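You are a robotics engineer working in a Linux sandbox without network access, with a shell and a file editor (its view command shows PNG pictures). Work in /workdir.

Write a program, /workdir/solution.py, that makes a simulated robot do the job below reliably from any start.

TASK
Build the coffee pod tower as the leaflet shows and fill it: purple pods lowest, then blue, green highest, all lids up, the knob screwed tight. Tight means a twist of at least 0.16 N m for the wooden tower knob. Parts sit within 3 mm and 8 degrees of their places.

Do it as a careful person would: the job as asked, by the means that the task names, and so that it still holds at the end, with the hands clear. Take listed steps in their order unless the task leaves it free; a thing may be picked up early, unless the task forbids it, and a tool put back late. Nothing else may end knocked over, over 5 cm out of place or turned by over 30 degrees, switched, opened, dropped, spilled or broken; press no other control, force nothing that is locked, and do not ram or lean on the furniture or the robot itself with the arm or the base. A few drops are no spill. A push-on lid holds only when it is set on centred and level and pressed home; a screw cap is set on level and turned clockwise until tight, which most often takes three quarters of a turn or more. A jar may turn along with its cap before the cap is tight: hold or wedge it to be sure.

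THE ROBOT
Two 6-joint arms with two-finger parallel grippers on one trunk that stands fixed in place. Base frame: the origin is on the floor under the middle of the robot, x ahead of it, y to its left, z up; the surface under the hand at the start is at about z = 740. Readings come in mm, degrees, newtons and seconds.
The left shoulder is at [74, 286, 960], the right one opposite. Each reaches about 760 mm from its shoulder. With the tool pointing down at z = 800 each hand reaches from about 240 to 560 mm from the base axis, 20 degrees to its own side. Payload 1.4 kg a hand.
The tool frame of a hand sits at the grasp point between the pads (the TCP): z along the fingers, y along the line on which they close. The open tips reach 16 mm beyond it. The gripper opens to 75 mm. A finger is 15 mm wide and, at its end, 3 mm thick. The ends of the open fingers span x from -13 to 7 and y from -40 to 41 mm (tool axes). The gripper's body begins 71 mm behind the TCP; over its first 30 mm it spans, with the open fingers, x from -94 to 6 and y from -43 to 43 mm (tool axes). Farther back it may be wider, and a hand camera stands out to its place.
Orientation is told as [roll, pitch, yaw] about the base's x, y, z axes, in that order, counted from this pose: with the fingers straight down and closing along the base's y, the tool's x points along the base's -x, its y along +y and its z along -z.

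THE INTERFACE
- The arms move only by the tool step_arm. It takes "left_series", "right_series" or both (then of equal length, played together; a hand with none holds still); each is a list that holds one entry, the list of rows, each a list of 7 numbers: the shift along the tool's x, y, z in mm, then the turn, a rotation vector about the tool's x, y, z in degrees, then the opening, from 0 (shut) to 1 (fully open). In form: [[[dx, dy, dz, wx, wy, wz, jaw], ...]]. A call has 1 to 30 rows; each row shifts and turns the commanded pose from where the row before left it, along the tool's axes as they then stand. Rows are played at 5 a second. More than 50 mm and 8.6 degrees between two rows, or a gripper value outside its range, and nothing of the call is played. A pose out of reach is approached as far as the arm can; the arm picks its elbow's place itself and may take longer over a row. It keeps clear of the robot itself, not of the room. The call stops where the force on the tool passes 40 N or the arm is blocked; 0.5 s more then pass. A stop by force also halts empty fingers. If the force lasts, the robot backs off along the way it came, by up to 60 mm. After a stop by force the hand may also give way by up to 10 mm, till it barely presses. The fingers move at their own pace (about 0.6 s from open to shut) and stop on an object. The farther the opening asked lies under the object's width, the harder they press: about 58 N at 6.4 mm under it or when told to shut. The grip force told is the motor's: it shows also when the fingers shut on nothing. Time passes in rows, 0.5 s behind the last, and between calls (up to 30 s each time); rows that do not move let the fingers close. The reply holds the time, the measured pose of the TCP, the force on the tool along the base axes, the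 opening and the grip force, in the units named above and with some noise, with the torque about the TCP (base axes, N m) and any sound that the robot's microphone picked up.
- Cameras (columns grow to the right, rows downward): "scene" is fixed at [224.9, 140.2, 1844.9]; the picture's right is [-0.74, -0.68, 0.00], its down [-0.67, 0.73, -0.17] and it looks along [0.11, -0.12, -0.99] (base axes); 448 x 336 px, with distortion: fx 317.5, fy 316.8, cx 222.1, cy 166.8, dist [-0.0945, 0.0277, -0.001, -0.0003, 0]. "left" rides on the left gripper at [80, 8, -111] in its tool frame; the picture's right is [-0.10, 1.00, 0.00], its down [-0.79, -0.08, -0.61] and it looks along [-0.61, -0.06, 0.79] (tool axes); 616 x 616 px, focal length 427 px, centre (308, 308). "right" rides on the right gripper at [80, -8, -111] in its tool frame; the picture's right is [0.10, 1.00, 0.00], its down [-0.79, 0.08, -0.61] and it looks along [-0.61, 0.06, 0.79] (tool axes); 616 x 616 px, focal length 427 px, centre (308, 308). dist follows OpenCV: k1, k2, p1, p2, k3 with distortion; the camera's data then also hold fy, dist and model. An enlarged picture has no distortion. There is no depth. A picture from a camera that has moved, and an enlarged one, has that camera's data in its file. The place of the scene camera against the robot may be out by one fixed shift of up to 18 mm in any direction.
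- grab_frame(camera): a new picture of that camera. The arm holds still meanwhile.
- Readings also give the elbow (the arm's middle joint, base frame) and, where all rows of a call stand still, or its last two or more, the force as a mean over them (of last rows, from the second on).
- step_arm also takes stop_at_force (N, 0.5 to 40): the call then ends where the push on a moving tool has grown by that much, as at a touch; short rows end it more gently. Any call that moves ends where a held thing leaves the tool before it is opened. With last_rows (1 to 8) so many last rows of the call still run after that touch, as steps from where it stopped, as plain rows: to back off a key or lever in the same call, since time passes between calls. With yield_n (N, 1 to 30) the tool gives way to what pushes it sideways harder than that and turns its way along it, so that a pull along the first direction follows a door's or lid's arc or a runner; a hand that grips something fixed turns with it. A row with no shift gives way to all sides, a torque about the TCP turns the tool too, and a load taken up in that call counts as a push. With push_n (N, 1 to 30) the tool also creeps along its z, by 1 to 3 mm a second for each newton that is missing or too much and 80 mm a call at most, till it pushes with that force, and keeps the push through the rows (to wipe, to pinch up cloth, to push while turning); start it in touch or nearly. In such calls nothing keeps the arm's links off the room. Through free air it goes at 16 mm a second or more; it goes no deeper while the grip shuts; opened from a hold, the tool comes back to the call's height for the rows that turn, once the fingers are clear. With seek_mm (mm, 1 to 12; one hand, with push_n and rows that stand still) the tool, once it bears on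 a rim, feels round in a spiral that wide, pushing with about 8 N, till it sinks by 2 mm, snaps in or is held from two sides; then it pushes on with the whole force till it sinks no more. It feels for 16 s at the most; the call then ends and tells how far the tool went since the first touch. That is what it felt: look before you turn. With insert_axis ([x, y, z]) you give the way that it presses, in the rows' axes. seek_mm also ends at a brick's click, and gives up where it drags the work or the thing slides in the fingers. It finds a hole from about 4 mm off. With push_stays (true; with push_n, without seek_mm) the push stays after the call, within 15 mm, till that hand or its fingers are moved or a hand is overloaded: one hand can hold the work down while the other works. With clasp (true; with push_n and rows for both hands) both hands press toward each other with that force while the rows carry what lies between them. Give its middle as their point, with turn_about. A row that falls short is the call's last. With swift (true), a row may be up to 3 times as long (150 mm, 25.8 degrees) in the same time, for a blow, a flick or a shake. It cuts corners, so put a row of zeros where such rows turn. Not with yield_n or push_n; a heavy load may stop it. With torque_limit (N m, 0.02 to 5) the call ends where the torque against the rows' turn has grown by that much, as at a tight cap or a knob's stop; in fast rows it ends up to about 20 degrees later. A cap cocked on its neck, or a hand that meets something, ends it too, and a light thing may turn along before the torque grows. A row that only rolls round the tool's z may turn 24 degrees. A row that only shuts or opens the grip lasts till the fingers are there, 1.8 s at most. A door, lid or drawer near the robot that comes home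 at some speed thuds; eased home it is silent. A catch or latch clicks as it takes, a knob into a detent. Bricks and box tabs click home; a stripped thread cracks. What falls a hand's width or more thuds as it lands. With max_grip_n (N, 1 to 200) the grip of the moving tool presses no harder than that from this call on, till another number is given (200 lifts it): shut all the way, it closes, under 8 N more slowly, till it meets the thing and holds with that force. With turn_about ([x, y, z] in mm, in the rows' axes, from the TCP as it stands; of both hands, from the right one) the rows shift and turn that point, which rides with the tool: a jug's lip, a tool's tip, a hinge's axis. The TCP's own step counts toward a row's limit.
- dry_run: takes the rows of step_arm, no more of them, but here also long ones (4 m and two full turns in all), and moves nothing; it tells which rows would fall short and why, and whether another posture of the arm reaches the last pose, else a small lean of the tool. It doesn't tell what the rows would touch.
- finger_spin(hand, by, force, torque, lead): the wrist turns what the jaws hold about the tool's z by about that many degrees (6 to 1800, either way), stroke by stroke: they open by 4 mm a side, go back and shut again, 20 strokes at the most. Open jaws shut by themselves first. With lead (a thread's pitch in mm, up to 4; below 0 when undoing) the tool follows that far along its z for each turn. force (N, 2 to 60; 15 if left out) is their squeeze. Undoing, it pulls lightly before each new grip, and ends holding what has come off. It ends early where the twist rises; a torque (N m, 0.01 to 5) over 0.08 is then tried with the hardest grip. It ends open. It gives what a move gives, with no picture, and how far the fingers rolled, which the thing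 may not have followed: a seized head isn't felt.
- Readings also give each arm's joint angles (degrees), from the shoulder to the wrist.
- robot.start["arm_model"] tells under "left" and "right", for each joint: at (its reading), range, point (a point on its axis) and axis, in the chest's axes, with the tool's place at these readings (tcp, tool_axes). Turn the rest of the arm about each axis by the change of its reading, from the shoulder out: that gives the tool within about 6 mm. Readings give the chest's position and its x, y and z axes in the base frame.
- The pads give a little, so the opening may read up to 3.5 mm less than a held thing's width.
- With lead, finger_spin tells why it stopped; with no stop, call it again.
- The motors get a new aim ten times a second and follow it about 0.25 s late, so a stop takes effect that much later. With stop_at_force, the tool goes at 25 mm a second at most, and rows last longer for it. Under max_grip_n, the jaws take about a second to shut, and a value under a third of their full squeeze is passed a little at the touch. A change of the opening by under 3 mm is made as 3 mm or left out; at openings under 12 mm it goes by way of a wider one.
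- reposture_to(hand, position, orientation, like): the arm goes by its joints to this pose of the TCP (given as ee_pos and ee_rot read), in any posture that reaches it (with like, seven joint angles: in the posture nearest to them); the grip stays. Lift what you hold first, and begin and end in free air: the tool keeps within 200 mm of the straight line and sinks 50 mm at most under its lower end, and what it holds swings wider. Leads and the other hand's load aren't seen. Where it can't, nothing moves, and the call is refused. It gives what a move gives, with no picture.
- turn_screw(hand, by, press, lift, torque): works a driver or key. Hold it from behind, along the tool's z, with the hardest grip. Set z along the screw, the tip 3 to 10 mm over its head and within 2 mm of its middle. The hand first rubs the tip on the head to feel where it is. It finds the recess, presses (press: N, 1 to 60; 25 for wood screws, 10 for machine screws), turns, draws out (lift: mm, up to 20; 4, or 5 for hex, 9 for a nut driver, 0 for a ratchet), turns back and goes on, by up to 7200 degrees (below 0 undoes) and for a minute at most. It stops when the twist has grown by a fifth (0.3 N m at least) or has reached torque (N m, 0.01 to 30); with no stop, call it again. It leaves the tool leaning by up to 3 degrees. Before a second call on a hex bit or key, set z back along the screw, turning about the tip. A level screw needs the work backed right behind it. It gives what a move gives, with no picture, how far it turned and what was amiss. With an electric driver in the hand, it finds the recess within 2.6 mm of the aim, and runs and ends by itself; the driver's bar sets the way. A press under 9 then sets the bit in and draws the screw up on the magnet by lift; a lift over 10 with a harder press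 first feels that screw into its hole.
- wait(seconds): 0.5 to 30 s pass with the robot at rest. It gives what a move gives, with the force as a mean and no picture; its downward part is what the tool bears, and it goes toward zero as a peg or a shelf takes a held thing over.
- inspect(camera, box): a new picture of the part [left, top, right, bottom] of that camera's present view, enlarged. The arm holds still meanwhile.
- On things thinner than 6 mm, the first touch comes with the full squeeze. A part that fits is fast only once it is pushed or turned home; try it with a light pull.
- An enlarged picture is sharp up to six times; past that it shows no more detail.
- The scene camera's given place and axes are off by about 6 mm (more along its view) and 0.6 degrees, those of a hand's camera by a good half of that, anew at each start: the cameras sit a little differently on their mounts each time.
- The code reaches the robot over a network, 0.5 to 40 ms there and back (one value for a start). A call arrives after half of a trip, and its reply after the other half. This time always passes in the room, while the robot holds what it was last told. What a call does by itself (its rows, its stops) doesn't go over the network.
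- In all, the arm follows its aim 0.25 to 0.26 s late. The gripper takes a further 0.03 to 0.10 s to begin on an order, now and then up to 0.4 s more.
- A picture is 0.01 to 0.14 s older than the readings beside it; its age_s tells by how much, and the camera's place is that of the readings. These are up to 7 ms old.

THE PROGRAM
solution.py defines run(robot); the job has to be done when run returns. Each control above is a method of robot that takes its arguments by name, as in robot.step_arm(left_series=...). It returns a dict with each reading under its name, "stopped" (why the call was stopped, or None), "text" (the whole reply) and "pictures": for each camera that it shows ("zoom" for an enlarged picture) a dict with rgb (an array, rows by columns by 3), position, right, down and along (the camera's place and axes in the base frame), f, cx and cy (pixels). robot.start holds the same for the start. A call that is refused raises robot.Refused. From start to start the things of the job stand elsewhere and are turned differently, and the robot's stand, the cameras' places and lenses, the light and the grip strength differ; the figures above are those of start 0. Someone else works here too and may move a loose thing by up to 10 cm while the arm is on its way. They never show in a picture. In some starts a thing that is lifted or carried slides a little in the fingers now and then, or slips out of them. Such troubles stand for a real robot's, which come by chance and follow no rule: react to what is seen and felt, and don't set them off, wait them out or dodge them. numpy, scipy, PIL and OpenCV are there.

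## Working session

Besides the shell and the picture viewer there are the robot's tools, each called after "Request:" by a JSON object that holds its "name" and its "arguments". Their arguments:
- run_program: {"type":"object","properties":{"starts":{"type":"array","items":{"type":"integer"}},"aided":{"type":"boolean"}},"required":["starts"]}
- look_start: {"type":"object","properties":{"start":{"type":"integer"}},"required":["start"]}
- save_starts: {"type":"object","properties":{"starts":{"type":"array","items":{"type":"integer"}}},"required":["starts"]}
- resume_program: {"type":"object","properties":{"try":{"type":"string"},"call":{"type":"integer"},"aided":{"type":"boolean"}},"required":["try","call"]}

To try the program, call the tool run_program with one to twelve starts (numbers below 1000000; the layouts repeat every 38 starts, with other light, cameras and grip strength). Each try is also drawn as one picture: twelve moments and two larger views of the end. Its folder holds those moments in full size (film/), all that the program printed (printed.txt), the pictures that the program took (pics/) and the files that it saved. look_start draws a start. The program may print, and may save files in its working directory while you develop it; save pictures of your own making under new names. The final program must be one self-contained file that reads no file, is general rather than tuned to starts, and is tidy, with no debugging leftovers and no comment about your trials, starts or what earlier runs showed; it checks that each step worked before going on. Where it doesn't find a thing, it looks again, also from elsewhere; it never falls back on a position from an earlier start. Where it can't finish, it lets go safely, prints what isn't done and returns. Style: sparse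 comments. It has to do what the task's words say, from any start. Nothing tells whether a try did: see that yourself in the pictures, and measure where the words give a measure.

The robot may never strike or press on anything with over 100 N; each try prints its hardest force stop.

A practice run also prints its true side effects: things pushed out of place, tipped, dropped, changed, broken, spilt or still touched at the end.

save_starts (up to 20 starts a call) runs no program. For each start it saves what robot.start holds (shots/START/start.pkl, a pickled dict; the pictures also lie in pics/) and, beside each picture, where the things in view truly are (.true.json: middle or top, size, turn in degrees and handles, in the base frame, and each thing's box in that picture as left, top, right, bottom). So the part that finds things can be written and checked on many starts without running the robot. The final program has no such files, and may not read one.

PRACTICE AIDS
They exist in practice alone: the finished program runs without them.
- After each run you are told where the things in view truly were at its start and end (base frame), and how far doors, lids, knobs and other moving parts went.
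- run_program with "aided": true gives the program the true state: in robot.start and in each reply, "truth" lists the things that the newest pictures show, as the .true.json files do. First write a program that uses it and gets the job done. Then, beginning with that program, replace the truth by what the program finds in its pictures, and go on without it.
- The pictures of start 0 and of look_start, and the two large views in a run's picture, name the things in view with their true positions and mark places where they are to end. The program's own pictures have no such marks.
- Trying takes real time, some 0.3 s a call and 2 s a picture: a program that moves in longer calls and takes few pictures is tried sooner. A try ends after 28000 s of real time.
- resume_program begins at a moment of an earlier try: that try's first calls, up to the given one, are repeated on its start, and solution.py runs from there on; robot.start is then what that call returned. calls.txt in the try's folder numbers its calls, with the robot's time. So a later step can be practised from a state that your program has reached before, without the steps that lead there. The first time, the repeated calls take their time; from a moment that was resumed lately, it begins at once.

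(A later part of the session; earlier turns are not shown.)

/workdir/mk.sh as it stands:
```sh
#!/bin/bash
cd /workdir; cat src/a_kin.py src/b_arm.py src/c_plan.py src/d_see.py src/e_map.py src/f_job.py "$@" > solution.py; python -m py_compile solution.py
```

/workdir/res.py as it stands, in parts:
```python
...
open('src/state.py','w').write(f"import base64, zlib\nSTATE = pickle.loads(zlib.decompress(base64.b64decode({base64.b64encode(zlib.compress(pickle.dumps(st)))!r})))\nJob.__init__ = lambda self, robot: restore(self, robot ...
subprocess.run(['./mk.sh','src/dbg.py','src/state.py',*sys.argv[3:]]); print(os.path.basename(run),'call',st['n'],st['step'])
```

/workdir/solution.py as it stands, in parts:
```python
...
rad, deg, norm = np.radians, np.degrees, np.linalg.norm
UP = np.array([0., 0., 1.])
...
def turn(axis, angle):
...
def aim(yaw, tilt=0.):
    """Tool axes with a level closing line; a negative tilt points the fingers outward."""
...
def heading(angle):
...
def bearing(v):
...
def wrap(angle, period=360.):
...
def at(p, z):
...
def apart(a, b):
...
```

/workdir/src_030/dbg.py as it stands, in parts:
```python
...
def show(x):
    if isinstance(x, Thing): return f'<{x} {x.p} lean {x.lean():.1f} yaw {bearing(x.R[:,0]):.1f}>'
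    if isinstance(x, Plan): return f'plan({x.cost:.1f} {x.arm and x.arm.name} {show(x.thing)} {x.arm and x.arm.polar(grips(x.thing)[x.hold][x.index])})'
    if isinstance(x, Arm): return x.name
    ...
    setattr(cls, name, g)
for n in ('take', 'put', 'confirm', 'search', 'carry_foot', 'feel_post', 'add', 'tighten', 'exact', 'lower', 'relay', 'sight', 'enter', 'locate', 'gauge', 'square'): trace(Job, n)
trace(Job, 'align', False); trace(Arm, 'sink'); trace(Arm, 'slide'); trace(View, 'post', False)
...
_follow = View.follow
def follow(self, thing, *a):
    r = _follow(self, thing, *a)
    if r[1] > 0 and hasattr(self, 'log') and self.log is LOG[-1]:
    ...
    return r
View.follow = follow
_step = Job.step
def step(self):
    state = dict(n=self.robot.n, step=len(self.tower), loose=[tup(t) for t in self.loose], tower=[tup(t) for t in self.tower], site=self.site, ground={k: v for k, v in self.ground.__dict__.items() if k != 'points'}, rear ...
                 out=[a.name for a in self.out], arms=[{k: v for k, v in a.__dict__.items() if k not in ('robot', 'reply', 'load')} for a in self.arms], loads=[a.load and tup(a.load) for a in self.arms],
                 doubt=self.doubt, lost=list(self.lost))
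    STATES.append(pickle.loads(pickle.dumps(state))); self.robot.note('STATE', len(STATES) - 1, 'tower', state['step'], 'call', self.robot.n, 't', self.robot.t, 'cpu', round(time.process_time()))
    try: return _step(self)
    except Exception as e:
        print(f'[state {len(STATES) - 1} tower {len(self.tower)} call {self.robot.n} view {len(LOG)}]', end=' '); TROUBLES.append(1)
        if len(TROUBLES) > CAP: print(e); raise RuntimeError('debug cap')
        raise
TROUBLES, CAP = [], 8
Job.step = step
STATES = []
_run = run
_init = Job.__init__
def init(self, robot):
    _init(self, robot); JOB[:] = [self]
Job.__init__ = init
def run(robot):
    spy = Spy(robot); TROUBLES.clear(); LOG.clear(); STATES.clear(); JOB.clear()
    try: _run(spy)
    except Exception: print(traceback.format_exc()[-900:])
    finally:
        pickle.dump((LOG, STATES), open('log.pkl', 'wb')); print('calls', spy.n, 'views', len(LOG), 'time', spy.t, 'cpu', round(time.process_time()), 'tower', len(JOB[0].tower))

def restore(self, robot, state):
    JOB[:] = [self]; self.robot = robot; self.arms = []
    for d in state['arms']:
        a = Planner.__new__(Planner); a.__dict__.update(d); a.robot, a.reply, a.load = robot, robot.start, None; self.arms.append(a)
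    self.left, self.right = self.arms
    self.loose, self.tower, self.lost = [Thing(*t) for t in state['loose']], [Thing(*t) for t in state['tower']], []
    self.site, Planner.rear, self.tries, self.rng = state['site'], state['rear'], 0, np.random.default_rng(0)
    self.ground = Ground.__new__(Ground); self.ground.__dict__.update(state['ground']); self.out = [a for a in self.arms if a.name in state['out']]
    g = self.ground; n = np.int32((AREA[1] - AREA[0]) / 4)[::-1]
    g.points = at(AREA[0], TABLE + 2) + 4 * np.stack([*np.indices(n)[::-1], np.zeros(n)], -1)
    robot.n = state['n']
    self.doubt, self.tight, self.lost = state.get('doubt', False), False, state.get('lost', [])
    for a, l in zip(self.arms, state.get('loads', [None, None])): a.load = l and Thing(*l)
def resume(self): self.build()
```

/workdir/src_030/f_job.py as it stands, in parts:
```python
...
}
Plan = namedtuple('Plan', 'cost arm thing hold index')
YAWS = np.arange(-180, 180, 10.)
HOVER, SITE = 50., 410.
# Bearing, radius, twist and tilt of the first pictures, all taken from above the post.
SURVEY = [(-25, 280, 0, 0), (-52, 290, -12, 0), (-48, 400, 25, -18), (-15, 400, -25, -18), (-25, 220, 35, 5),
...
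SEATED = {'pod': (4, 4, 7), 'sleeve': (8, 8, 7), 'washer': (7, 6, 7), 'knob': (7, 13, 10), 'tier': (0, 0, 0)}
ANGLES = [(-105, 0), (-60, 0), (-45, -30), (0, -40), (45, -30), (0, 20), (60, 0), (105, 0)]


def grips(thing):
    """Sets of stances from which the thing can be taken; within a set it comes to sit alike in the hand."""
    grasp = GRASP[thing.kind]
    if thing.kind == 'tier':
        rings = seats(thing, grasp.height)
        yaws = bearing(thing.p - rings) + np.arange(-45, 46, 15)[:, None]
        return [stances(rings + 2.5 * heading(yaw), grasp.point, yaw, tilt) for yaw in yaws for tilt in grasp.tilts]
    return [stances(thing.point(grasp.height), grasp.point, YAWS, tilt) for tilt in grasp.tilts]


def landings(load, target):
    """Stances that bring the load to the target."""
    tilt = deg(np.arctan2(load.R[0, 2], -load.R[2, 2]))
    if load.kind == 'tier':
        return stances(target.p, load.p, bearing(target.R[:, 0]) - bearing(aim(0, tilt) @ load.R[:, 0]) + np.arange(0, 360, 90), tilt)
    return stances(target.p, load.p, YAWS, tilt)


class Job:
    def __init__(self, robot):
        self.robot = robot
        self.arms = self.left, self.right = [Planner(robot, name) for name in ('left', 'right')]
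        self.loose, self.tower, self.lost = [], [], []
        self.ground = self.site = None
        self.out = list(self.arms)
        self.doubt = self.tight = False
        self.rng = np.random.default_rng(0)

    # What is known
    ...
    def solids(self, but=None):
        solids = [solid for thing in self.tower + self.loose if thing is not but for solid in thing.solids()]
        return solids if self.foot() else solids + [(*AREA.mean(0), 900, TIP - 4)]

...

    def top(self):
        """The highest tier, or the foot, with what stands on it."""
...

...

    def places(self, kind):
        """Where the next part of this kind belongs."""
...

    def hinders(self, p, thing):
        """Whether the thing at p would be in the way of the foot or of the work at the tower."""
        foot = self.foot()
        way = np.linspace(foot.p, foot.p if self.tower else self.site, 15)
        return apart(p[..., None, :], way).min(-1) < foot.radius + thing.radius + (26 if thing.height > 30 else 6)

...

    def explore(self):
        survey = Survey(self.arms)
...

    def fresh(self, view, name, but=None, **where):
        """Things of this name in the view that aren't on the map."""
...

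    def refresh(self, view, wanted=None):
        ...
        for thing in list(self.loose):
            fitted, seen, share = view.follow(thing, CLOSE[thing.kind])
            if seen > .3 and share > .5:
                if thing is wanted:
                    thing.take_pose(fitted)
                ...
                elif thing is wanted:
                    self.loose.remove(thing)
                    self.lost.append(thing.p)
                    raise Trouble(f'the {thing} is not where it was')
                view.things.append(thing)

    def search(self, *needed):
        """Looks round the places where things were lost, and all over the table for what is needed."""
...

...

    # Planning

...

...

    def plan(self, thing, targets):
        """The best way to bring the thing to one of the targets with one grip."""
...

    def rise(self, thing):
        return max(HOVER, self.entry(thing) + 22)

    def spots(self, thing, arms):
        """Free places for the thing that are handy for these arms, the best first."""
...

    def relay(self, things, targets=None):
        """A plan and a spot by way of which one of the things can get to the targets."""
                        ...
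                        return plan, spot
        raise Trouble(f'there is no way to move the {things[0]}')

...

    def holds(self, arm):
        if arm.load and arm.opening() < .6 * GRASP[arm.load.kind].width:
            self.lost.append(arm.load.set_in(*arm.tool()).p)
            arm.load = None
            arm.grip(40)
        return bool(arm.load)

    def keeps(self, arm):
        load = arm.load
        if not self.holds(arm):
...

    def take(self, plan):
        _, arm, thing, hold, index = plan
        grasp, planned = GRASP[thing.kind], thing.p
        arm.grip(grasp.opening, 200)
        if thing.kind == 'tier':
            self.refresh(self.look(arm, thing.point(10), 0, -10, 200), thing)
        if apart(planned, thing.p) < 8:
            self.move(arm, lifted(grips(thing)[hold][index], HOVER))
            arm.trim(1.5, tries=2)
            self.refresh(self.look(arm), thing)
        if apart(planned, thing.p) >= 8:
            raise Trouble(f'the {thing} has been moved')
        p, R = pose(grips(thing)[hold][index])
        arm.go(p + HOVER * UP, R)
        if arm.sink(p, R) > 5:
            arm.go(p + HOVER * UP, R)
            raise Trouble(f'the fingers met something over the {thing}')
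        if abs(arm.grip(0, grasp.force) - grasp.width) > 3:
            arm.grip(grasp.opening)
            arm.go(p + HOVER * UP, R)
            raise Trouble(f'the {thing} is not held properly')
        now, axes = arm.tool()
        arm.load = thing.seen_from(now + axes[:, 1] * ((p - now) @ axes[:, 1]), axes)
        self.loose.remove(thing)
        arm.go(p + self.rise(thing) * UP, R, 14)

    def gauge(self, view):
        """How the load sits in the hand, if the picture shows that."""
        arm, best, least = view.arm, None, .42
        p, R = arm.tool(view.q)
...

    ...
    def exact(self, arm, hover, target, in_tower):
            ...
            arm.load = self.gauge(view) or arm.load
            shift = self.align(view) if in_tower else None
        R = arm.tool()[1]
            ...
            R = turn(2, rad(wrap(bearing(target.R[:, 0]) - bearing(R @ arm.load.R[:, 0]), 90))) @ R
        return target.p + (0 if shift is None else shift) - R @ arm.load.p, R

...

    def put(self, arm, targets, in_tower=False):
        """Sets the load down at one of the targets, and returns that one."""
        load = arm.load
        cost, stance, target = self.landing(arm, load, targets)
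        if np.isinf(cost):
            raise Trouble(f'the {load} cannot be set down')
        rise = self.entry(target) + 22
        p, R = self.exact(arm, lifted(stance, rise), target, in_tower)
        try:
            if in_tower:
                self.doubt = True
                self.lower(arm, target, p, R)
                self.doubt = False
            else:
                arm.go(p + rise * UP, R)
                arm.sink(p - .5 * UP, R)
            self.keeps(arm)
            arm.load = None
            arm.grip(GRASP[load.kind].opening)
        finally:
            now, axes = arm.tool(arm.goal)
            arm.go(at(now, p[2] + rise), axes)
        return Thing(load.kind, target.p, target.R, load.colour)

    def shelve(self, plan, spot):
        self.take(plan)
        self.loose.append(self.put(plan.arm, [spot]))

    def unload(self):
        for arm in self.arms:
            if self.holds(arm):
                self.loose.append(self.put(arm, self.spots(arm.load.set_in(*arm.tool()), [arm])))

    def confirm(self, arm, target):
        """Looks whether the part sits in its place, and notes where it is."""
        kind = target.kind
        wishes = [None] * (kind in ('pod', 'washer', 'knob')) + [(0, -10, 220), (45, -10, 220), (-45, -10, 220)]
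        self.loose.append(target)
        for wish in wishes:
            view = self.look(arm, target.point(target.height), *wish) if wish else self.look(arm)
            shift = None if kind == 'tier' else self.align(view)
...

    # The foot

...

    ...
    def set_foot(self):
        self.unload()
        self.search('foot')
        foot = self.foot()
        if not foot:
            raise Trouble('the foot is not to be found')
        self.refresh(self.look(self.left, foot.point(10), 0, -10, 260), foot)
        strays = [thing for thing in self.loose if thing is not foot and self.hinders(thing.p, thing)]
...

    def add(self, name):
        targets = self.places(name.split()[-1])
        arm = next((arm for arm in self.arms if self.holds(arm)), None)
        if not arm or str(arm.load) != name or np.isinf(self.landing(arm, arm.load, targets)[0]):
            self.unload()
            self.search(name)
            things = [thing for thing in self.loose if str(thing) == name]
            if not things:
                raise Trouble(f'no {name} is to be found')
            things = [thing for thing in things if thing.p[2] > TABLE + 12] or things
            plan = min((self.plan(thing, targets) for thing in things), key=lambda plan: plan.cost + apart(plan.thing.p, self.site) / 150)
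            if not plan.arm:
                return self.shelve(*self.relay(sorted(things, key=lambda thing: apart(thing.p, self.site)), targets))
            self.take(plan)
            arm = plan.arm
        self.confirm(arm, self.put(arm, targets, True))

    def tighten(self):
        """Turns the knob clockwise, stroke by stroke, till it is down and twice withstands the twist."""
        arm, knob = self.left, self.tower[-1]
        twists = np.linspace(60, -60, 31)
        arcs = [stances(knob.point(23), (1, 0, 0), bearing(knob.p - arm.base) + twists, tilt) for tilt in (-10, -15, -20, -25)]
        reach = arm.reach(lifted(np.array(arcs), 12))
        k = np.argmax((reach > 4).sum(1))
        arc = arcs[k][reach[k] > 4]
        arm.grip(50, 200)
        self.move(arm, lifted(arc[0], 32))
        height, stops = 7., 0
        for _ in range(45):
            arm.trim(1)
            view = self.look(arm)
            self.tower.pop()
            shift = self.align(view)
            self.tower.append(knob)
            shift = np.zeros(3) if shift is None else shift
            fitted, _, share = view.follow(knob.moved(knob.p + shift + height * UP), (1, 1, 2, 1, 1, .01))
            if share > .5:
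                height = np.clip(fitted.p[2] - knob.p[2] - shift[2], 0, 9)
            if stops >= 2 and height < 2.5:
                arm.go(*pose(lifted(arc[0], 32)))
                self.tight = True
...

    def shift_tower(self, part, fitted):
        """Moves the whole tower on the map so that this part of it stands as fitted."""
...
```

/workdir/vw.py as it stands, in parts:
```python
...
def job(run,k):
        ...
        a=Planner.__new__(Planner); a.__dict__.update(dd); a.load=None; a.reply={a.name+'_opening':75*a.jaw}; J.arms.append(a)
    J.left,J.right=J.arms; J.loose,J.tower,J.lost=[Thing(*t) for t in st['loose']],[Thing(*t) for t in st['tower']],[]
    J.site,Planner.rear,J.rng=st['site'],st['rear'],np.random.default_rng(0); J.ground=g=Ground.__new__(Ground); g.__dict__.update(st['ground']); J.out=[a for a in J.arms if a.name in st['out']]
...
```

View /workdir/view/m.png

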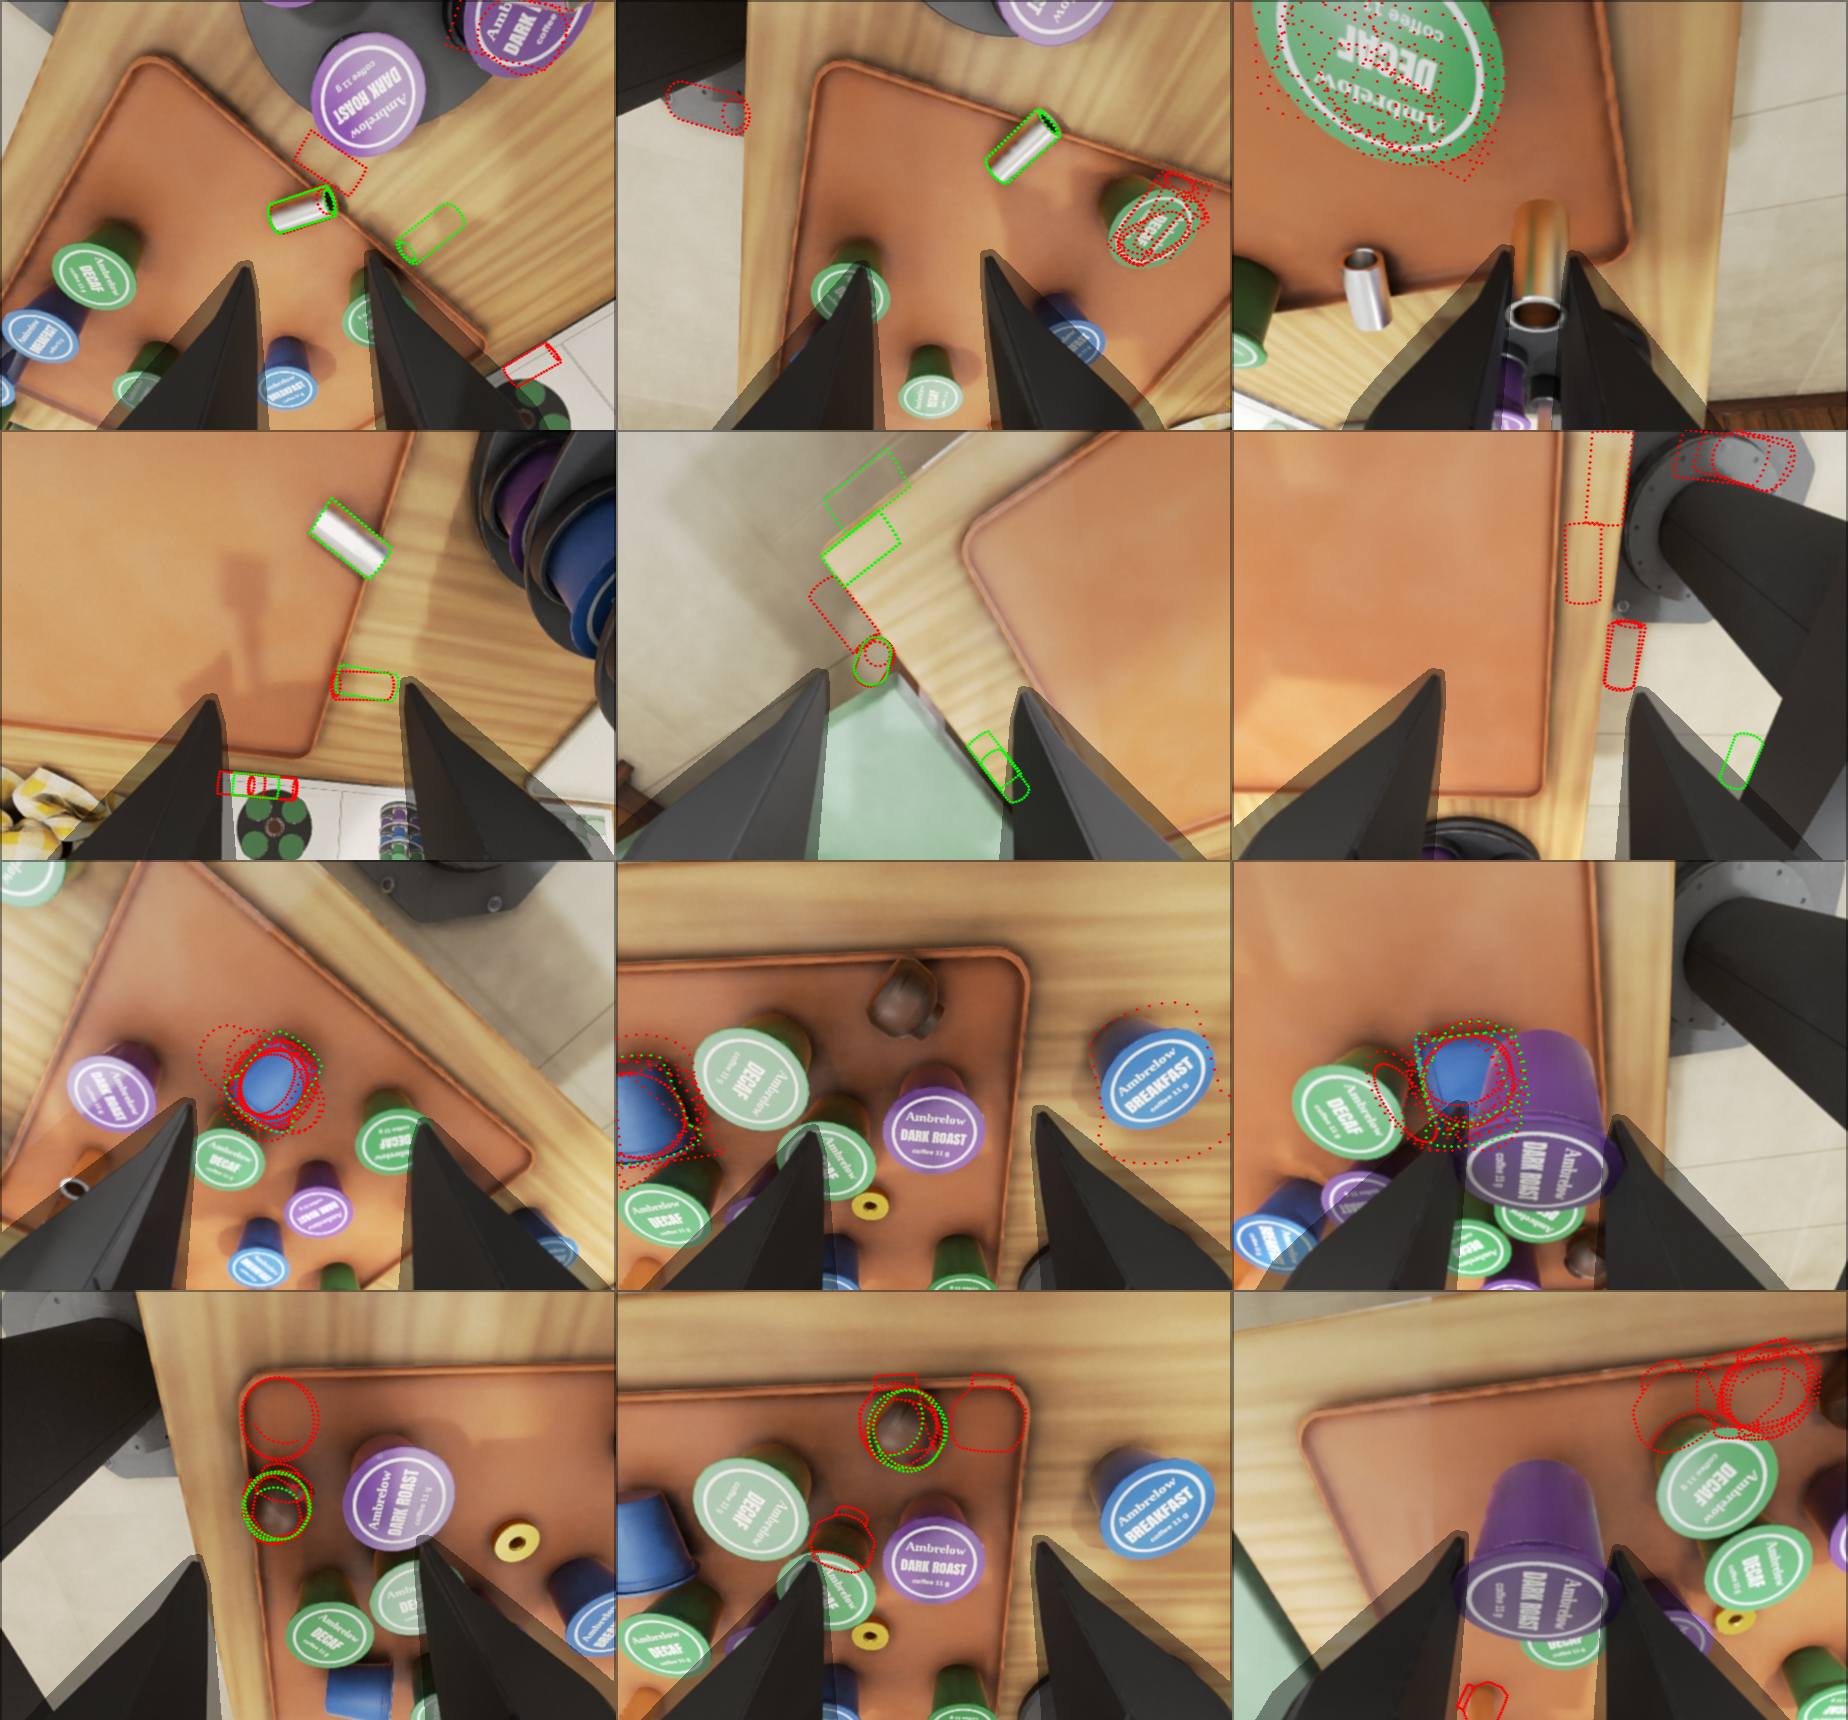

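```bash
cd /workdir && python - <<'E'
s=open('src/f_job.py').read()
def sub(a,b):
    global s
    assert s.count(a)==1,(a,s.count(a))
    s=s.replace(a,b)
def between(a,b,new):
    global s
    assert s.count(a)==1 and s.count(b)>=1,(a,b)
    i=s.index(a); j=s.index(b,i); s=s[:i]+new+s[j:]

sub("""Plan = namedtuple('Plan', 'cost arm thing hold index')
""","""# A fallen part is taken across its axis with a tilt that leaves room to swing it up.
SWINGS = (30, 25, 15, 0, -15, -30, -40, -45)
ACROSS = {
    'pod': [Grasp(43, (1, 0, 8), 64, 12, 49.6, SWINGS)],
    'sleeve': [Grasp(height, (1, 0, 8), 36, 15, 19.1, SWINGS) for height in (9, 31)],
    'washer': [Grasp(4, (1.5, 0, 13), 44, 15, 24.8, SWINGS)],
    'knob': [Grasp(18, (1, 0, 8), 54, 30, 33.8, SWINGS)],
}
LID_DOWN = Grasp(25, (1, 0, 8), 64, 8, 39.5, SWINGS)
Plan = namedtuple('Plan', 'cost arm thing grasp stance')
""")
sub("HOVER, SITE = 50., 410.\n","HOVER, SITE, TIGHT = 50., 410., .33\n")
sub("""ANGLES = [""","""# How far a fit may shift and turn a part that has been put in.
PLACED = {'pod': (3, 3, 2, 3, 3, .01), 'sleeve': (2, 2, 2, .5, .5, .01), 'washer': (2, 2, 2, .5, .5, .01),
          'knob': (2, 2, 5, 3, 3, .01), 'tier': (4, 4, 2, .3, .3, 3)}
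ANGLES = [""")
between("def grips(thing):","def landings",'''def grips(thing):
    """Grasps with sets of stances from which the thing can be taken; within a set it comes to sit alike in the hand."""
    grasp, axis = GRASP[thing.kind], thing.R[:, 2]
    if thing.kind == 'tier':
        rings = seats(thing, grasp.height)
        yaws = bearing(thing.p - rings) + np.arange(-45, 46, 15)[:, None]
        return [(grasp, stances(rings + 2.5 * heading(yaw), grasp.point, yaw, tilt)) for yaw in yaws for tilt in grasp.tilts]
    ways = [(grasp, YAWS)]
    if thing.fallen():
        grasps = [LID_DOWN] if thing.kind == 'pod' and thing.lean() > 135 else ACROSS[thing.kind]
        sides = bearing(axis) + np.arange(-90, 270, 10).reshape(2, -1)
        ways = [(grasp, yaws[np.abs(heading(yaws + 90) @ axis) < .1]) for grasp in grasps for yaws in sides]
        if abs(axis[2]) < .3:
            by_ends = Grasp(thing.height / 2, (1, 0, 8), thing.height + 18, 10, thing.height - 1, (0, -20))
            ways.append((by_ends, bearing(axis) + np.array([90, -90])))
    return [(grasp, stances(thing.point(grasp.height), grasp.point, yaws, tilt)) for grasp, yaws in ways for tilt in grasp.tilts]


def regrip(thing, stance):
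    """The stance that matches the planned one, now that the thing's place is known better."""
    options = np.concatenate([options for _, options in grips(thing)])
    misses = norm(options[:, :3] - stance[:3], axis=1) + np.abs(wrap(options[:, 3:] - stance[3:])) @ [.5, 10]
    if misses.min() > 10:
        raise Trouble(f'the {thing} has been moved')
    return options[misses.argmin()]


''')
sub("""        self.loose, self.tower, self.lost = [], [], []
        self.ground = self.site = None
        self.out = list(self.arms)
        self.doubt = self.tight = False
""","""        # A part that has been let go, dropped or missed is unseen till a picture shows it again.
        self.loose, self.tower, self.unseen, self.ghosts = [], [], [], []
        self.ground = self.site = None
        self.out = list(self.arms)
        self.doubt = self.tight = False
        self.patience = PATIENCE
""")
sub("HOVER, SITE, TIGHT = 50., 410., .33\n","HOVER, SITE, TIGHT, PATIENCE = 50., 410., .33, 45\n")
sub("for thing in self.tower + self.loose if thing is not but for solid","for thing in self.tower + self.loose + self.unseen if thing is not but for solid")
sub("""    def top(self):""","""    def due(self):
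        \"\"\"The parts that the tower still lacks, in their order.\"\"\"
        parts = list(PARTS)
        for thing in self.tower:
            parts.remove(str(thing))
        return parts

    def top(self):""")
between("    def places(self, kind):","    def hinders",'''    def places(self, name):
        """Where the next part of this name belongs."""
        top, foot, (kind, colour) = self.top(), self.tower[0], name.rpartition(' ')[::-2]
        if colour:
            return [Thing(kind, p, colour=colour) for p in seats(top[0], DISC) if all(apart(p, thing.p) > 20 for thing in top)]
        below = [thing for thing in top if thing.kind != 'pod'][-1]
        return [Thing(kind, at(foot.p, below.p[2] + (16 if below is foot else below.height)), foot.R)]

    def level(self, points):
        """Height of the highest thing under each point."""
        z = self.ground.level(points)
        for x, y, r, top in [solid for thing in self.tower + self.loose for solid in thing.solids()]:
            z = np.maximum(z, top * (r > 12) * (apart(points, [x, y]) < r))
        return z

    def floor(self):
        """Points on which a dropped thing may have come to lie."""
        points = self.ground.points.reshape(-1, 3)
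        points = points[(points[:, 0] > self.ground.front - 45) & (points[:, 0] < self.ground.back + 60)]
        points[:, 2] = self.level(points)
        return points

''')
between("    def explore(self):","    def fresh(",'''    def nearest(self, p):
        return min(self.arms, key=lambda arm: apart(p, arm.base))

    def explore(self):
        survey = Survey(self.arms)
        for arm in self.arms:
            arm.anchor()
        for arm in self.arms:
            for angle, radius, twist, tilt in SURVEY:
                with suppress(Trouble):
                    self.move(arm, arm.unpolar([angle * arm.side, radius, 1000, twist * arm.side, tilt]))
                    survey.add(self.look(arm))
        survey.calibrate()
        survey.review()
        survey.calibrate()
        self.loose = survey.things()
        self.search(PARTS[:3])
        self.ground = Ground(survey.views, self.loose)
        Planner.rear = self.ground.back + 25
        for arm in self.arms[::-1]:
            things = sorted((thing for thing in self.loose if thing.kind in ('pod', 'tier')), key=lambda thing: abs(apart(thing.p, arm.base) - 340))
            for thing, angles in zip(cycle(things[:2]), ANGLES):
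                with suppress(Trouble):
                    view = self.look(arm, thing.point(20), *angles, 210)
                    survey.add(view)
                    self.refresh(view)
        survey.calibrate()
        self.loose = survey.things()
        with suppress(Trouble):
            self.search(PARTS)
        self.search(PARTS[:1])

''')
sub("""            fitted, seen, share = view.follow(thing, CLOSE[thing.kind])
            if seen > .3 and share > .5:
                if thing is wanted:""","""            fitted, seen, share = view.follow(thing, LEANING if thing.lean() > 4 else CLOSE[thing.kind])
            if seen > .3 and share > (.42 if thing.fallen() else .5):
                if thing is wanted:""")
sub("""                    self.loose.remove(thing)
                    self.lost.append(thing.p)
                    raise Trouble(f'the {thing} is not where it was')""","""                    self.lose(thing)
                    raise Trouble(f'the {thing} is not where it was')""")
between("    def search(self, *needed):","    # Planning",'''    def lose(self, thing):
        self.loose.remove(thing)
        self.unseen.append(thing)

    def sweep(self, first=()):
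        """Views of these places and then of the whole table; missing parts that stand upright in them are mapped."""
        grid = [np.array([x, y, TABLE]) for k, x in enumerate((330, 530)) for y in np.arange(-400, 700, 175)[::1 - 2 * k]]
        for p in [*first, *(p + [*self.rng.uniform(-50, 50, 2), 0] for p in 2 * grid)]:
            try:
                view = self.look(self.nearest(p), p, self.rng.uniform(-45, 45), 0, 270)
            except Trouble:
                continue
            self.refresh(view)
            for name, count in self.missing().items():
                self.loose += self.fresh(view, name)[:count]
            yield view

    def search(self, names):
        views = self.sweep()
        while lacking := Counter(names) - Counter(map(str, self.loose)):
            if not next(views, None):
                raise Trouble(f'no {next(iter(lacking))} is to be found')

    def examine(self, guess):
        """The thing as it shows from two sides, if it's there."""
        p, floor = guess.middle(), self.floor()
        views = [self.look(self.nearest(p), p, twist, -20) for twist in (50, -50)]
        found = [view.tumbled(guess, floor[apart(floor, p) < 22]) for view in views]
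        if sum(guesses[0][1] for guesses in found if guesses) < .95:
            return None
        best, least = None, .55
        for thing, _ in found[0] + found[1]:
            for start in [thing] + [thing.flipped()] * (thing.kind in ('pod', 'knob')):
                fitted, = views[0].fit([start], TUMBLED, (11, 7, 4, 3, 2), views[1:])
                share = np.mean([view.follow(fitted, (1.5, 1.5, 1.5, .5, .5, .5), [(4, 3, 2)])[2] for view in views])
                if share > least and not any(map(fitted.same, self.tower + self.loose)):
                    best, least = fitted, share
        return best.flipped() if best and best.kind in ('sleeve', 'washer') and best.lean() > 90 else best

    def hunt(self, lost):
        """Looks for a part that may lie anyhow, first round the place where it was lost."""
        count, guesses, tried = self.missing()[str(lost)], [], list(self.ghosts)
        around = lost.p + np.concatenate([[0 * UP], 60 * heading(np.arange(0, 360, 120)), 170 * heading(np.arange(30, 360, 60))])
        for k, view in enumerate(self.sweep(np.c_[around[:, :2], self.level(around)])):
            if self.missing()[str(lost)] < count:
                return
            guesses = [(guess, score) for guess, score in guesses + view.tumbled(lost, self.floor())
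                       if score > .4 and all(apart(guess.middle(), p) > 15 for p in tried)]
            guess, score = max(guesses, key=lambda pair: pair[1], default=(None, 0))
            if score > .55 - .015 * k:
                tried.append(guess.middle())
                with suppress(Trouble):
                    if thing := self.examine(guess):
                        return self.loose.append(thing)
        self.ghosts = []
        self.patience -= PATIENCE / 3
        raise Trouble(f'no {lost} is to be found')

    def align(self, view, but=None):
        """How far the top of the tower seems shifted in this view; nought where it doesn't show well."""
        top = [thing for thing in self.top() if thing is not but]
        fitted = view.fit(top, (3, 3, 1.5, .05, .05, .3), (7, 4, 2))
        seen, share = np.transpose([view.match(thing) for thing in fitted])
        return (fitted[-1].p - top[-1].p) * (seen.sum() > .3 and seen @ share > .45 * seen.sum())

''')
between("    def plan(self, thing, targets):","    def rise(",'''    def resting(self, arm, load, opening, spots):
        """Cost and stance with which the load is laid down: upright, nearly so, or else on its side."""
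        best, ways = (np.inf, None), []
        for tilt in range(-55, 41, 5):
            R = aim(0, tilt) @ load.R
            lean = deg(np.arccos(abs(R[2, 2]) if load.kind in ('sleeve', 'washer') else R[2, 2]))
            if lean < 17 or 70 < lean < 115 and load.height > 25:
                ways.append((lean / 4 if lean < 17 else 12 + abs(lean - 85) / 8 + abs(tilt + 10) / 15, tilt, load.laid(0 * UP, R).middle()))
        for extra, tilt, middle in sorted(ways, key=lambda way: way[0]):
            if spots and extra + 5 < best[0]:
                options = np.concatenate([stances(spot.p + middle, load.middle(), YAWS[::2], tilt) for spot in spots])
                cost, k = arm.rate(options, self.solids(), opening, HOVER, extra + np.arange(len(options)) / 100)
                best = min(best, (cost, options[k]), key=lambda way: way[0])
        return best

    def plan(self, thing, targets=None):
        """The best way to bring the thing with one grip to one of the targets, or else to any free spot."""
        best = Plan(np.inf, None, thing, None, None)
        for arm in self.arms:
            spots = targets or self.spots(thing, [arm], 110)
            for grasp, options in grips(thing):
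                p, R = pose(options)
                tips = np.array([p + R @ [x, y * (grasp.opening / 2 + 2), 16] for x in (-5, 7) for y in (-1, 0, 1)])
                rim = np.maximum(self.ground.rim(tips), 4 * (tips[..., 2] - TABLE - 13)).min(0)
                cost, k = arm.rate(options, self.solids(thing), grasp.opening, self.rise(thing), np.clip(8 - rim, 0, None) * (.5 if targets else 1.5))
                if cost < best.cost:
                    load = thing.seen_from(*pose(options[k]))
                    cost += (self.landing(arm, load, targets) if targets else self.resting(arm, load, grasp.opening, spots))[0]
                    if cost < best.cost:
                        best = Plan(cost, arm, thing, grasp, options[k])
        return best

''')
between("    def spots(self, thing, arms):","    def relay(",'''    def spots(self, thing, arms, room=45):
        """Free places for the thing that are handy for these arms, the best first."""
        points = self.ground.points[::3, ::3].reshape(-1, 3).copy()
        points[:, 2] = self.ground.level(points)
        radius = max(thing.radius, .7 * thing.height)
        free = np.min([apart(points, other.middle()) - other.radius for other in self.loose + self.tower if other is not thing], 0) - radius
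        cost = np.clip(room - free, 0, None) / 15 + np.clip(125 + room - apart(points, self.site), 0, None) / 25
        for arm in arms:
            cost += np.square((apart(points, arm.base) - 350) / 120)
        good = (self.ground.room(points) > radius + 8) & (free > 14) & ~self.hinders(points, thing) & (apart(points, thing.middle()) > 40)
        chosen = []
        for p in points[good][np.argsort(cost[good])]:
            if len(chosen) < 12 and all(apart(p, other.p) > 35 for other in chosen):
                chosen.append(Thing(thing.kind, p, turn(2, rad(bearing(thing.R[:, 0]))), thing.colour))
        return chosen

''')
sub("""        raise Trouble(f'there is no way to move the {things[0]}')""","""        raise Trouble('there is no way to move a part that has to go')""")
between("    def holds(self, arm):","    def keeps(",'''    def holds(self, arm):
        if arm.load and arm.opening() < .6 * GRASP[arm.load.kind].width:
            load, arm.load = arm.load.set_in(*arm.tool()), None
            self.unseen.append(load.moved(at(load.middle(), self.level(load.middle())), np.eye(3)))
            self.doubt |= bool(self.tower) and apart(load.p, self.site) < 130 + load.radius
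            arm.grip(40)
        return bool(arm.load)

''')
between("    def take(self, plan):","    def gauge(",'''    def take(self, plan):
        _, arm, thing, grasp, stance = plan
        arm.grip(grasp.opening, 200)
        if thing.kind == 'tier':
            self.refresh(self.look(arm, thing.point(10), 0, -10, 200), thing)
        self.move(arm, lifted(regrip(thing, stance), HOVER))
        arm.trim(1.5, tries=2)
        self.refresh(self.look(arm), thing)
        p, R = pose(regrip(thing, stance))
        arm.shunned.append((stance, 2))
        try:
            arm.go(p + HOVER * UP, R)
            if arm.sink(p, R) > (9 if thing.fallen() else 5):
                raise Trouble(f'the fingers met something over the {thing}')
            if abs(arm.grip(0, grasp.force) - grasp.width) > 3:
                raise Trouble(f'the {thing} is not held properly')
        except Trouble:
            if thing.fallen():
                self.ghosts += [thing.middle()] * bool(arm.opening() < 3)
                self.lose(thing)
            arm.grip(grasp.opening)
            arm.go(p + HOVER * UP, R)
            raise
        now, axes = arm.tool()
        arm.load = thing.seen_from(now + axes[:, 1] * ((p - now) @ axes[:, 1]), axes)
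        self.loose.remove(thing)
        arm.go(p + self.rise(thing) * UP, R, 14)

''')
sub("shift = self.align(view) if in_tower else None","shift = self.align(view) if in_tower else 0")
sub("return target.p + (0 if shift is None else shift) - R @ arm.load.p, R","return target.p + shift - R @ arm.load.p, R")
between("    def put(self, arm, targets, in_tower=False):","    # The foot",'''    def put(self, arm, targets, in_tower=False):
        """Sets the load down at one of the targets."""
        cost, stance, target = self.landing(arm, arm.load, targets)
        if np.isinf(cost):
            raise Trouble(f'the {target} cannot be set down')
        rise = self.entry(target) + 22
        p, R = self.exact(arm, lifted(stance, rise), target, in_tower)
        try:
            if in_tower:
                arm.shunned.append((stance, 1))
                self.doubt = True
                self.lower(arm, target, p, R)
                self.doubt = False
            else:
                arm.go(p + rise * UP, R)
                arm.sink(p - .5 * UP, R)
            self.keeps(arm)
            arm.load = None
            (self.unseen if in_tower else self.loose).append(target)
            arm.grip(GRASP[target.kind].opening)
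        finally:
            now, axes = arm.tool(arm.goal)
            arm.go(at(now, p[2] + rise), axes)

    def shelve(self, plan, spot):
        self.take(plan)
        self.put(plan.arm, [spot])

    def lay(self, arm):
        """Lays the load down on a free spot, as upright as the arm can."""
        opening = arm.opening() + 12
        cost, stance = self.resting(arm, arm.load, opening, self.spots(arm.load.set_in(*arm.tool()), [arm], 110))
        if np.isinf(cost):
            raise Trouble(f'the {arm.load} cannot be laid down')
        self.move(arm, lifted(stance, HOVER))
        arm.trim(1.5, True, 3)
        self.keeps(arm)
        arm.sink(*pose(lifted(stance, -1)))
        self.unseen.append(arm.load.set_in(*arm.tool()))
        arm.load = None
        arm.grip(opening)
        arm.go(*pose(lifted(stance, HOVER)))

    def stand_up(self, thing):
        """Picks a fallen part up to be laid down afresh; where it's hemmed in, moves a neighbour away first."""
        plan = self.plan(thing)
        if plan.arm:
            return self.take(plan)
        near = [other for other in self.loose if other.kind != 'foot' and not other.fallen() and apart(other.p, thing.p) < other.radius + 110]
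        self.shelve(*self.relay(sorted(near, key=lambda other: apart(other.p, thing.p))))

    def perch(self, view, target):
        """The part as it shows at or over its place in the tower."""
        shift = 0 if target.kind == 'tier' else self.align(view)
        for dz in np.arange(6 * (target.kind == 'knob'), self.entry(target), 6):
            fitted, seen, share = view.follow(target.moved(target.p + shift + dz * UP), PLACED[target.kind])
            if seen > .3 and share > .55:
                return fitted.moved(fitted.p - shift)

    def confirm(self, target):
        """Whether the part shows at its place; it's then mapped as a part of the tower, or as loose if it sits wrongly."""
        arm, kind, wrong = (self.out or self.arms)[0], target.kind, []
        for wish in [None] * (kind in ('pod', 'washer', 'knob')) + [(0, -10, 220), (45, -10, 220), (-45, -10, 220)]:
            view = self.look(arm, target.point(target.height), *wish) if wish else self.look(arm)
            if not (fitted := self.perch(view, target)):
                continue
            # A picture tells least about the distance along its line of sight.
            off, sight = fitted.p - target.p, (target.p - view.p) / norm(target.p - view.p)
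            sure = off - .6 * (off @ sight) * sight
            if kind == 'tier' and abs(off[2]) < 4:
                self.shift_tower(target, fitted)
                target.p, target.R = at(fitted.p, target.p[2]), turn(2, rad(bearing(fitted.R[:, 0])))
            elif (np.abs([norm(sure[:2]), sure[2], fitted.lean()]) < SEATED[kind]).all():
                target.p = target.p + at(sure, 0) * (kind == 'pod')
            else:
                wrong.append(fitted)
                if len(wrong) < 2:
                    continue
                break
            self.tower.append(target)
            return True
        if wrong:
            self.loose.append(wrong[-1])
            raise Trouble(f'the {target} sits wrongly')
        return False

    def trace(self, thing):
        """Finds an unseen part: at its place in the tower, or else anywhere."""
        name = str(thing)
        if self.missing()[name]:
            places = self.places(name) if self.tower and name == self.due()[0] else []
            if not any(self.confirm(place) for place in places if apart(place.p, thing.p) < 40):
                if self.doubt:
                    return self.locate()
                self.hunt(thing)
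        self.unseen.remove(thing)

''')
sub("""        self.unload()
        self.search('foot')
        foot = self.foot()
        if not foot:
            raise Trouble('the foot is not to be found')
""","""        foot = self.foot()
""")
between("    def add(self, name):","    def shift_tower(",'''    def add(self, name):
        targets = self.places(name)
        things = [thing for thing in self.loose if str(thing) == name]
        if not things:
            return self.hunt(targets[0])
        things = [thing for thing in things if thing.p[2] > TABLE + 12] or things
        plan = min((self.plan(thing, targets) for thing in things), key=lambda plan: plan.cost + apart(plan.thing.p, self.site) / 150)
        if not plan.arm:
            return self.shelve(*self.relay(sorted(things, key=lambda thing: apart(thing.p, self.site)), targets))
        self.take(plan)
        self.put(plan.arm, targets, True)

    def wring(self, arm):
        """Turns the knob on degree by degree; tells whether it withstood the twist."""
        p, R = arm.tool(arm.goal)
        for angle in range(1, 21):
            arm.play([arm.solve(p, turn(2, -rad(angle)) @ R)], rest=1)
            if arm.twist() > TIGHT:
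                return True
        return False

    def tighten(self):
        """Turns the knob clockwise, stroke by stroke, till it is down and twice withstands the twist."""
        arm, knob = self.left, next(thing for thing in self.tower if thing.kind == 'knob')
        twists = np.linspace(60, -60, 31)
        arcs = np.array([stances(knob.point(23), (1, 0, 0), bearing(knob.p - arm.base) + twists, tilt) for tilt in (-10, -15, -20, -25, -30)])
        reach = np.minimum(arm.reach(lifted(arcs, 12)), arm.reach(lifted(arcs, 32)) + 2) > 4
        k = np.argmax(reach.sum(1))
        arc = arcs[k][reach[k]]
        if len(arc) < 8:
            raise Trouble('the knob is out of reach')
        arm.grip(50, 200)
        self.move(arm, lifted(arc[0], 32))
        height, firm = 7., 0
        for _ in range(40):
            arm.trim(1)
            view = self.look(arm)
            shift = self.align(view, knob)
            fitted, _, share = view.follow(knob.moved(knob.p + shift + height * UP), (1, 1, 2, 1, 1, .01), painted=False)
            if share > .5:
                height = np.clip(fitted.p[2] - knob.p[2] - shift[2], 0, 9)
            self.tight = firm >= 2 and height < 3
            if self.tight or firm > 4:
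                break
            way = arc + [*shift + (height - 4) * UP, 0, 0]
            arm.sink(*pose(way[0]))
            arm.trim()
            try:
                if abs(arm.grip(0, 200) - GRASP['knob'].width) > 3:
                    self.doubt = True
                    raise Trouble('the knob is not between the fingers')
                firm = firm + 1 if self.stroke(arm, lifted(way[1:], -1)) else 0
            finally:
                arm.grip(50)
            done = np.abs(wrap(way[:, 3] - arm.stance()[3])).argmin()
            arm.play(arm.solve(*pose(lifted(way[:done + 1:2][::-1], 4))))
        arm.go(*pose(lifted(arc[0], 32)))
        if not self.tight:
            self.patience -= PATIENCE / 3
            raise Trouble('the knob does not go down and get tight')

    def locate(self):
        """Finds the tower again where it may have been pushed, and looks whether its top pods are still there."""
        top = self.top()
        if top[0].kind == 'foot':
            self.loose, self.tower, self.doubt = self.loose + self.tower, [], False
            return
        for wishes in ((0, -10, 240), (40, -10, 290), (-40, -10, 350)):
            view = self.look(self.left, top[0].point(20), *wishes)
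            view.things, best, least = [], None, .5
            for p in [top[0].p] + view.spot('disc', top[0].p[2], top[0].p, 130)[:2]:
                for yaw in (0, 10, -10, 20, -20, 30, -30, 40, -40):
                    if least < .7:
                        group = [thing.seen_from(top[0].p, np.eye(3)).set_in(p, turn(2, rad(yaw))) for thing in top]
                        view.things = view.fit(group, (5, 5, .5, .05, .05, 5), (9, 5, 3, 2))
                        seen, share = np.transpose([view.match(thing) for thing in view.things])
                        if seen @ share > least * seen.sum():
                            best, least = view.things, seen @ share / seen.sum()
            if best:
                view.things = best
                self.shift_tower(top[0], best[0])
                for thing, fitted in zip(top, best):
                    _, seen, share = view.follow(fitted, CLOSE[thing.kind])
                    if thing.kind == 'pod' and seen > .4 and share < .5:
                        self.tower.remove(thing)
                        self.unseen.append(thing)
                return
        raise Trouble('the tower is not to be found')

''')
sub('''    def wring(self, arm):
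        """Turns the knob on degree by degree; tells whether it withstood the twist."""
        p, R = arm.tool(arm.goal)
''','''    def stroke(self, arm, way):
        """Turns the knob along the way, and where it gets stiff, on degree by degree; tells whether it withstood the twist."""
        with suppress(Trouble):
            arm.play(arm.solve(*pose(way)), torque_limit=.2)
            return False
        p, R = arm.tool(arm.goal)
''')
i=s.index("    def step(self):")
s=s[:i]+'''    def step(self):
        loaded = [arm for arm in self.arms if self.holds(arm)]
        fallen = [thing for thing in self.loose if thing.fallen()]
        if loaded:
            self.lay(loaded[0])
        elif self.unseen:
            self.trace(self.unseen[-1])
        elif self.doubt:
            self.locate()
        elif fallen:
            self.stand_up(fallen[0])
        elif not self.tower:
            self.set_foot()
        elif self.due():
            self.add(self.due()[0])
        else:
            self.tighten()

    def build(self):
        height = 0
        while not self.tight:
            if len(self.tower) > height:
                height, self.patience, self.left.shunned, self.right.shunned = len(self.tower), PATIENCE, [], []
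            self.patience -= 1
            if self.patience < 0:
                raise Trouble('it gets no further')
            try:
                self.step()
            except (Trouble, self.robot.Refused) as trouble:
                print(f'Trying again: {trouble}')

    def work(self):
        self.explore()
        self.choose_site()
        self.build()

    def let_go(self, arm):
        """Lays the load down, or else lowers it till something bears it."""
        with suppress(Trouble):
            self.lay(arm)
        if self.holds(arm):
            p, R = arm.tool(arm.goal)
            with suppress(Trouble):
                arm.sink(at(p, TABLE), R)
            arm.load = None
            arm.grip(arm.opening() + 12)
            arm.go(p, R)

    def withdraw(self):
        for arm in list(self.out):
            with suppress(Trouble, self.robot.Refused):
                if self.holds(arm):
                    self.let_go(arm)
                self.park(arm)


def run(robot):
    job = Job(robot)
    try:
        job.work()
    except Exception as reason:
        print(f'Not finished ({reason}). Still to do: {", ".join(job.due() + ["tightening the knob"])}')
    job.withdraw()
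'''
open('src/f_job.py','w').write(s)

s=open('src/dbg.py').read()
sub("x.arm.polar(grips(x.thing)[x.hold][x.index])})","x.arm.polar(x.stance)} {x.grasp and x.grasp[:5]})")
sub("'locate', 'gauge', 'square')","'locate', 'gauge', 'square', 'hunt', 'examine', 'lay', 'stand_up', 'perch', 'stroke')")
sub("def follow(self, thing, *a):\n    r = _follow(self, thing, *a)","def follow(self, thing, *a, **k):\n    r = _follow(self, thing, *a, **k)\n    if a[0] is TUMBLED or a[0][0] == 1.5: return r")
sub("doubt=self.doubt, lost=list(self.lost))","doubt=self.doubt, unseen=[tup(t) for t in self.unseen])")
sub("self.loose, self.tower, self.lost = [Thing(*t) for t in state['loose']], [Thing(*t) for t in state['tower']], []","self.loose, self.tower, self.ghosts, self.patience = [Thing(*t) for t in state['loose']], [Thing(*t) for t in state['tower']], [], PATIENCE")
sub("self.doubt, self.tight, self.lost = state.get('doubt', False), False, state.get('lost', [])","self.doubt, self.tight, self.unseen = state.get('doubt', False), False, [Thing(*t) for t in state.get('unseen', [])]")
sub("if len(TROUBLES) > CAP: print(e); raise RuntimeError('debug cap')","if not isinstance(e, Trouble): print(traceback.format_exc()[-900:])\n        if len(TROUBLES) > CAP: print(e); raise RuntimeError('debug cap')")
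sub("TROUBLES, CAP = [], 8","TROUBLES, CAP = [], 10")
sub("View.follow = follow\n","""View.follow = follow
_tumbled = View.tumbled
def tumbled(self, model, ground):
    r = _tumbled(self, model, ground); JOB[0].robot.note('   tumbled', [(g.middle(), round(g.lean()), round(float(s), 2)) for g, s in r[:4]]); return r
View.tumbled = tumbled
_work = Job.work
def work(self):
    try: _work(self)
    except Trouble: raise
    except Exception: print(traceback.format_exc()[-900:]); raise
Job.work = work
""")
open('src/dbg.py','w').write(s)
s=open('vw.py').read()
sub("J.loose,J.tower,J.lost=[Thing(*t) for t in st['loose']],[Thing(*t) for t in st['tower']],[]","J.loose,J.tower,J.unseen,J.ghosts=[Thing(*t) for t in st['loose']],[Thing(*t) for t in st['tower']],[Thing(*t) for t in st.get('unseen',[])],[]")
open('vw.py','w').write(s)
E
grep -n "lost\|unload\|shift is None" src/f_job.py; ./mk.sh src/dbg.py && python -m pyflakes solution.py 2>/dev/null; grep -n "STATE 9\|STATE 10\|STATE 11" -A0 runs/028_start6/spy.txt; cat runs/028_start6/printed.txt | head
```

```text
255:    def hunt(self, lost):
256:        """Looks for a part that may lie anyhow, first round the place where it was lost."""
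257:        count, guesses, tried = self.missing()[str(lost)], [], list(self.ghosts)
258:        around = lost.p + np.concatenate([[0 * UP], 60 * heading(np.arange(0, 360, 120)), 170 * heading(np.arange(30, 360, 60))])
260:            if self.missing()[str(lost)] < count:
262:            guesses = [(guess, score) for guess, score in guesses + view.tumbled(lost, self.floor())
272:        raise Trouble(f'no {lost} is to be found')
754:## STATE 9 tower 6 call 485 t 622.9 cpu 119
--
785:## STATE 10 tower 6 call 501 t 644.9 cpu 121
--
855:## STATE 11 tower 6 call 547 t 702.0 cpu 125
[state 9 tower 6 call 501 view 65] Trying again: stopped in row 8 (left hand): the held thing left the tool; the commanded pose is now the measured one
[state 16 tower 11 call 848 view 94] Trying again: the blue pod sits wrongly
[state 25 tower 18 call 1275 view 150] Trying again: no sleeve is to be found
[state 26 tower 18 call 1365 view 178] Trying again: no sleeve is to be found
[state 27 tower 18 call 1453 view 206] Trying again: no sleeve is to be found
[state 28 tower 18 call 1541 view 234] Trying again: no sleeve is to be found
[state 29 tower 18 call 1630 view 262] Trying again: no sleeve is to be found
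[state 30 tower 18 call 1718 view 290] Trying again: no sleeve is to be found
[state 31 tower 18 call 1806 view 318] no sleeve is to be found
d(PARTS[len(self.tower)])
```

```bash
cd /workdir && cat > src/e12.py <<'E'

_build = Job.build
def build(self):
    _build(self)
    arm, knob = self.left, self.tower[-1]
    s = arm.stance(); s[2] -= 34; arm.sink(*pose(s)); arm.trim(); arm.grip(0, 200)
    p, R = arm.tool(arm.goal); T = []
    for a in list(range(-1, -45, -1)) + list(range(-44, -10, 1)):
        arm.play([arm.solve(p, turn(2, rad(a)) @ R)], rest=1); T.append((a, round(float(bearing(arm.tool()[1][:, 1]) - bearing(R[:, 1])), 1), arm.twist()))
    print(T); arm.grip(50); arm.go(p + 40 * UP, R); self.look(arm)
Job.build = build
E
python res.py 028_start6 10 src/e12.py
```

```text
028_start6 call 501 6
```

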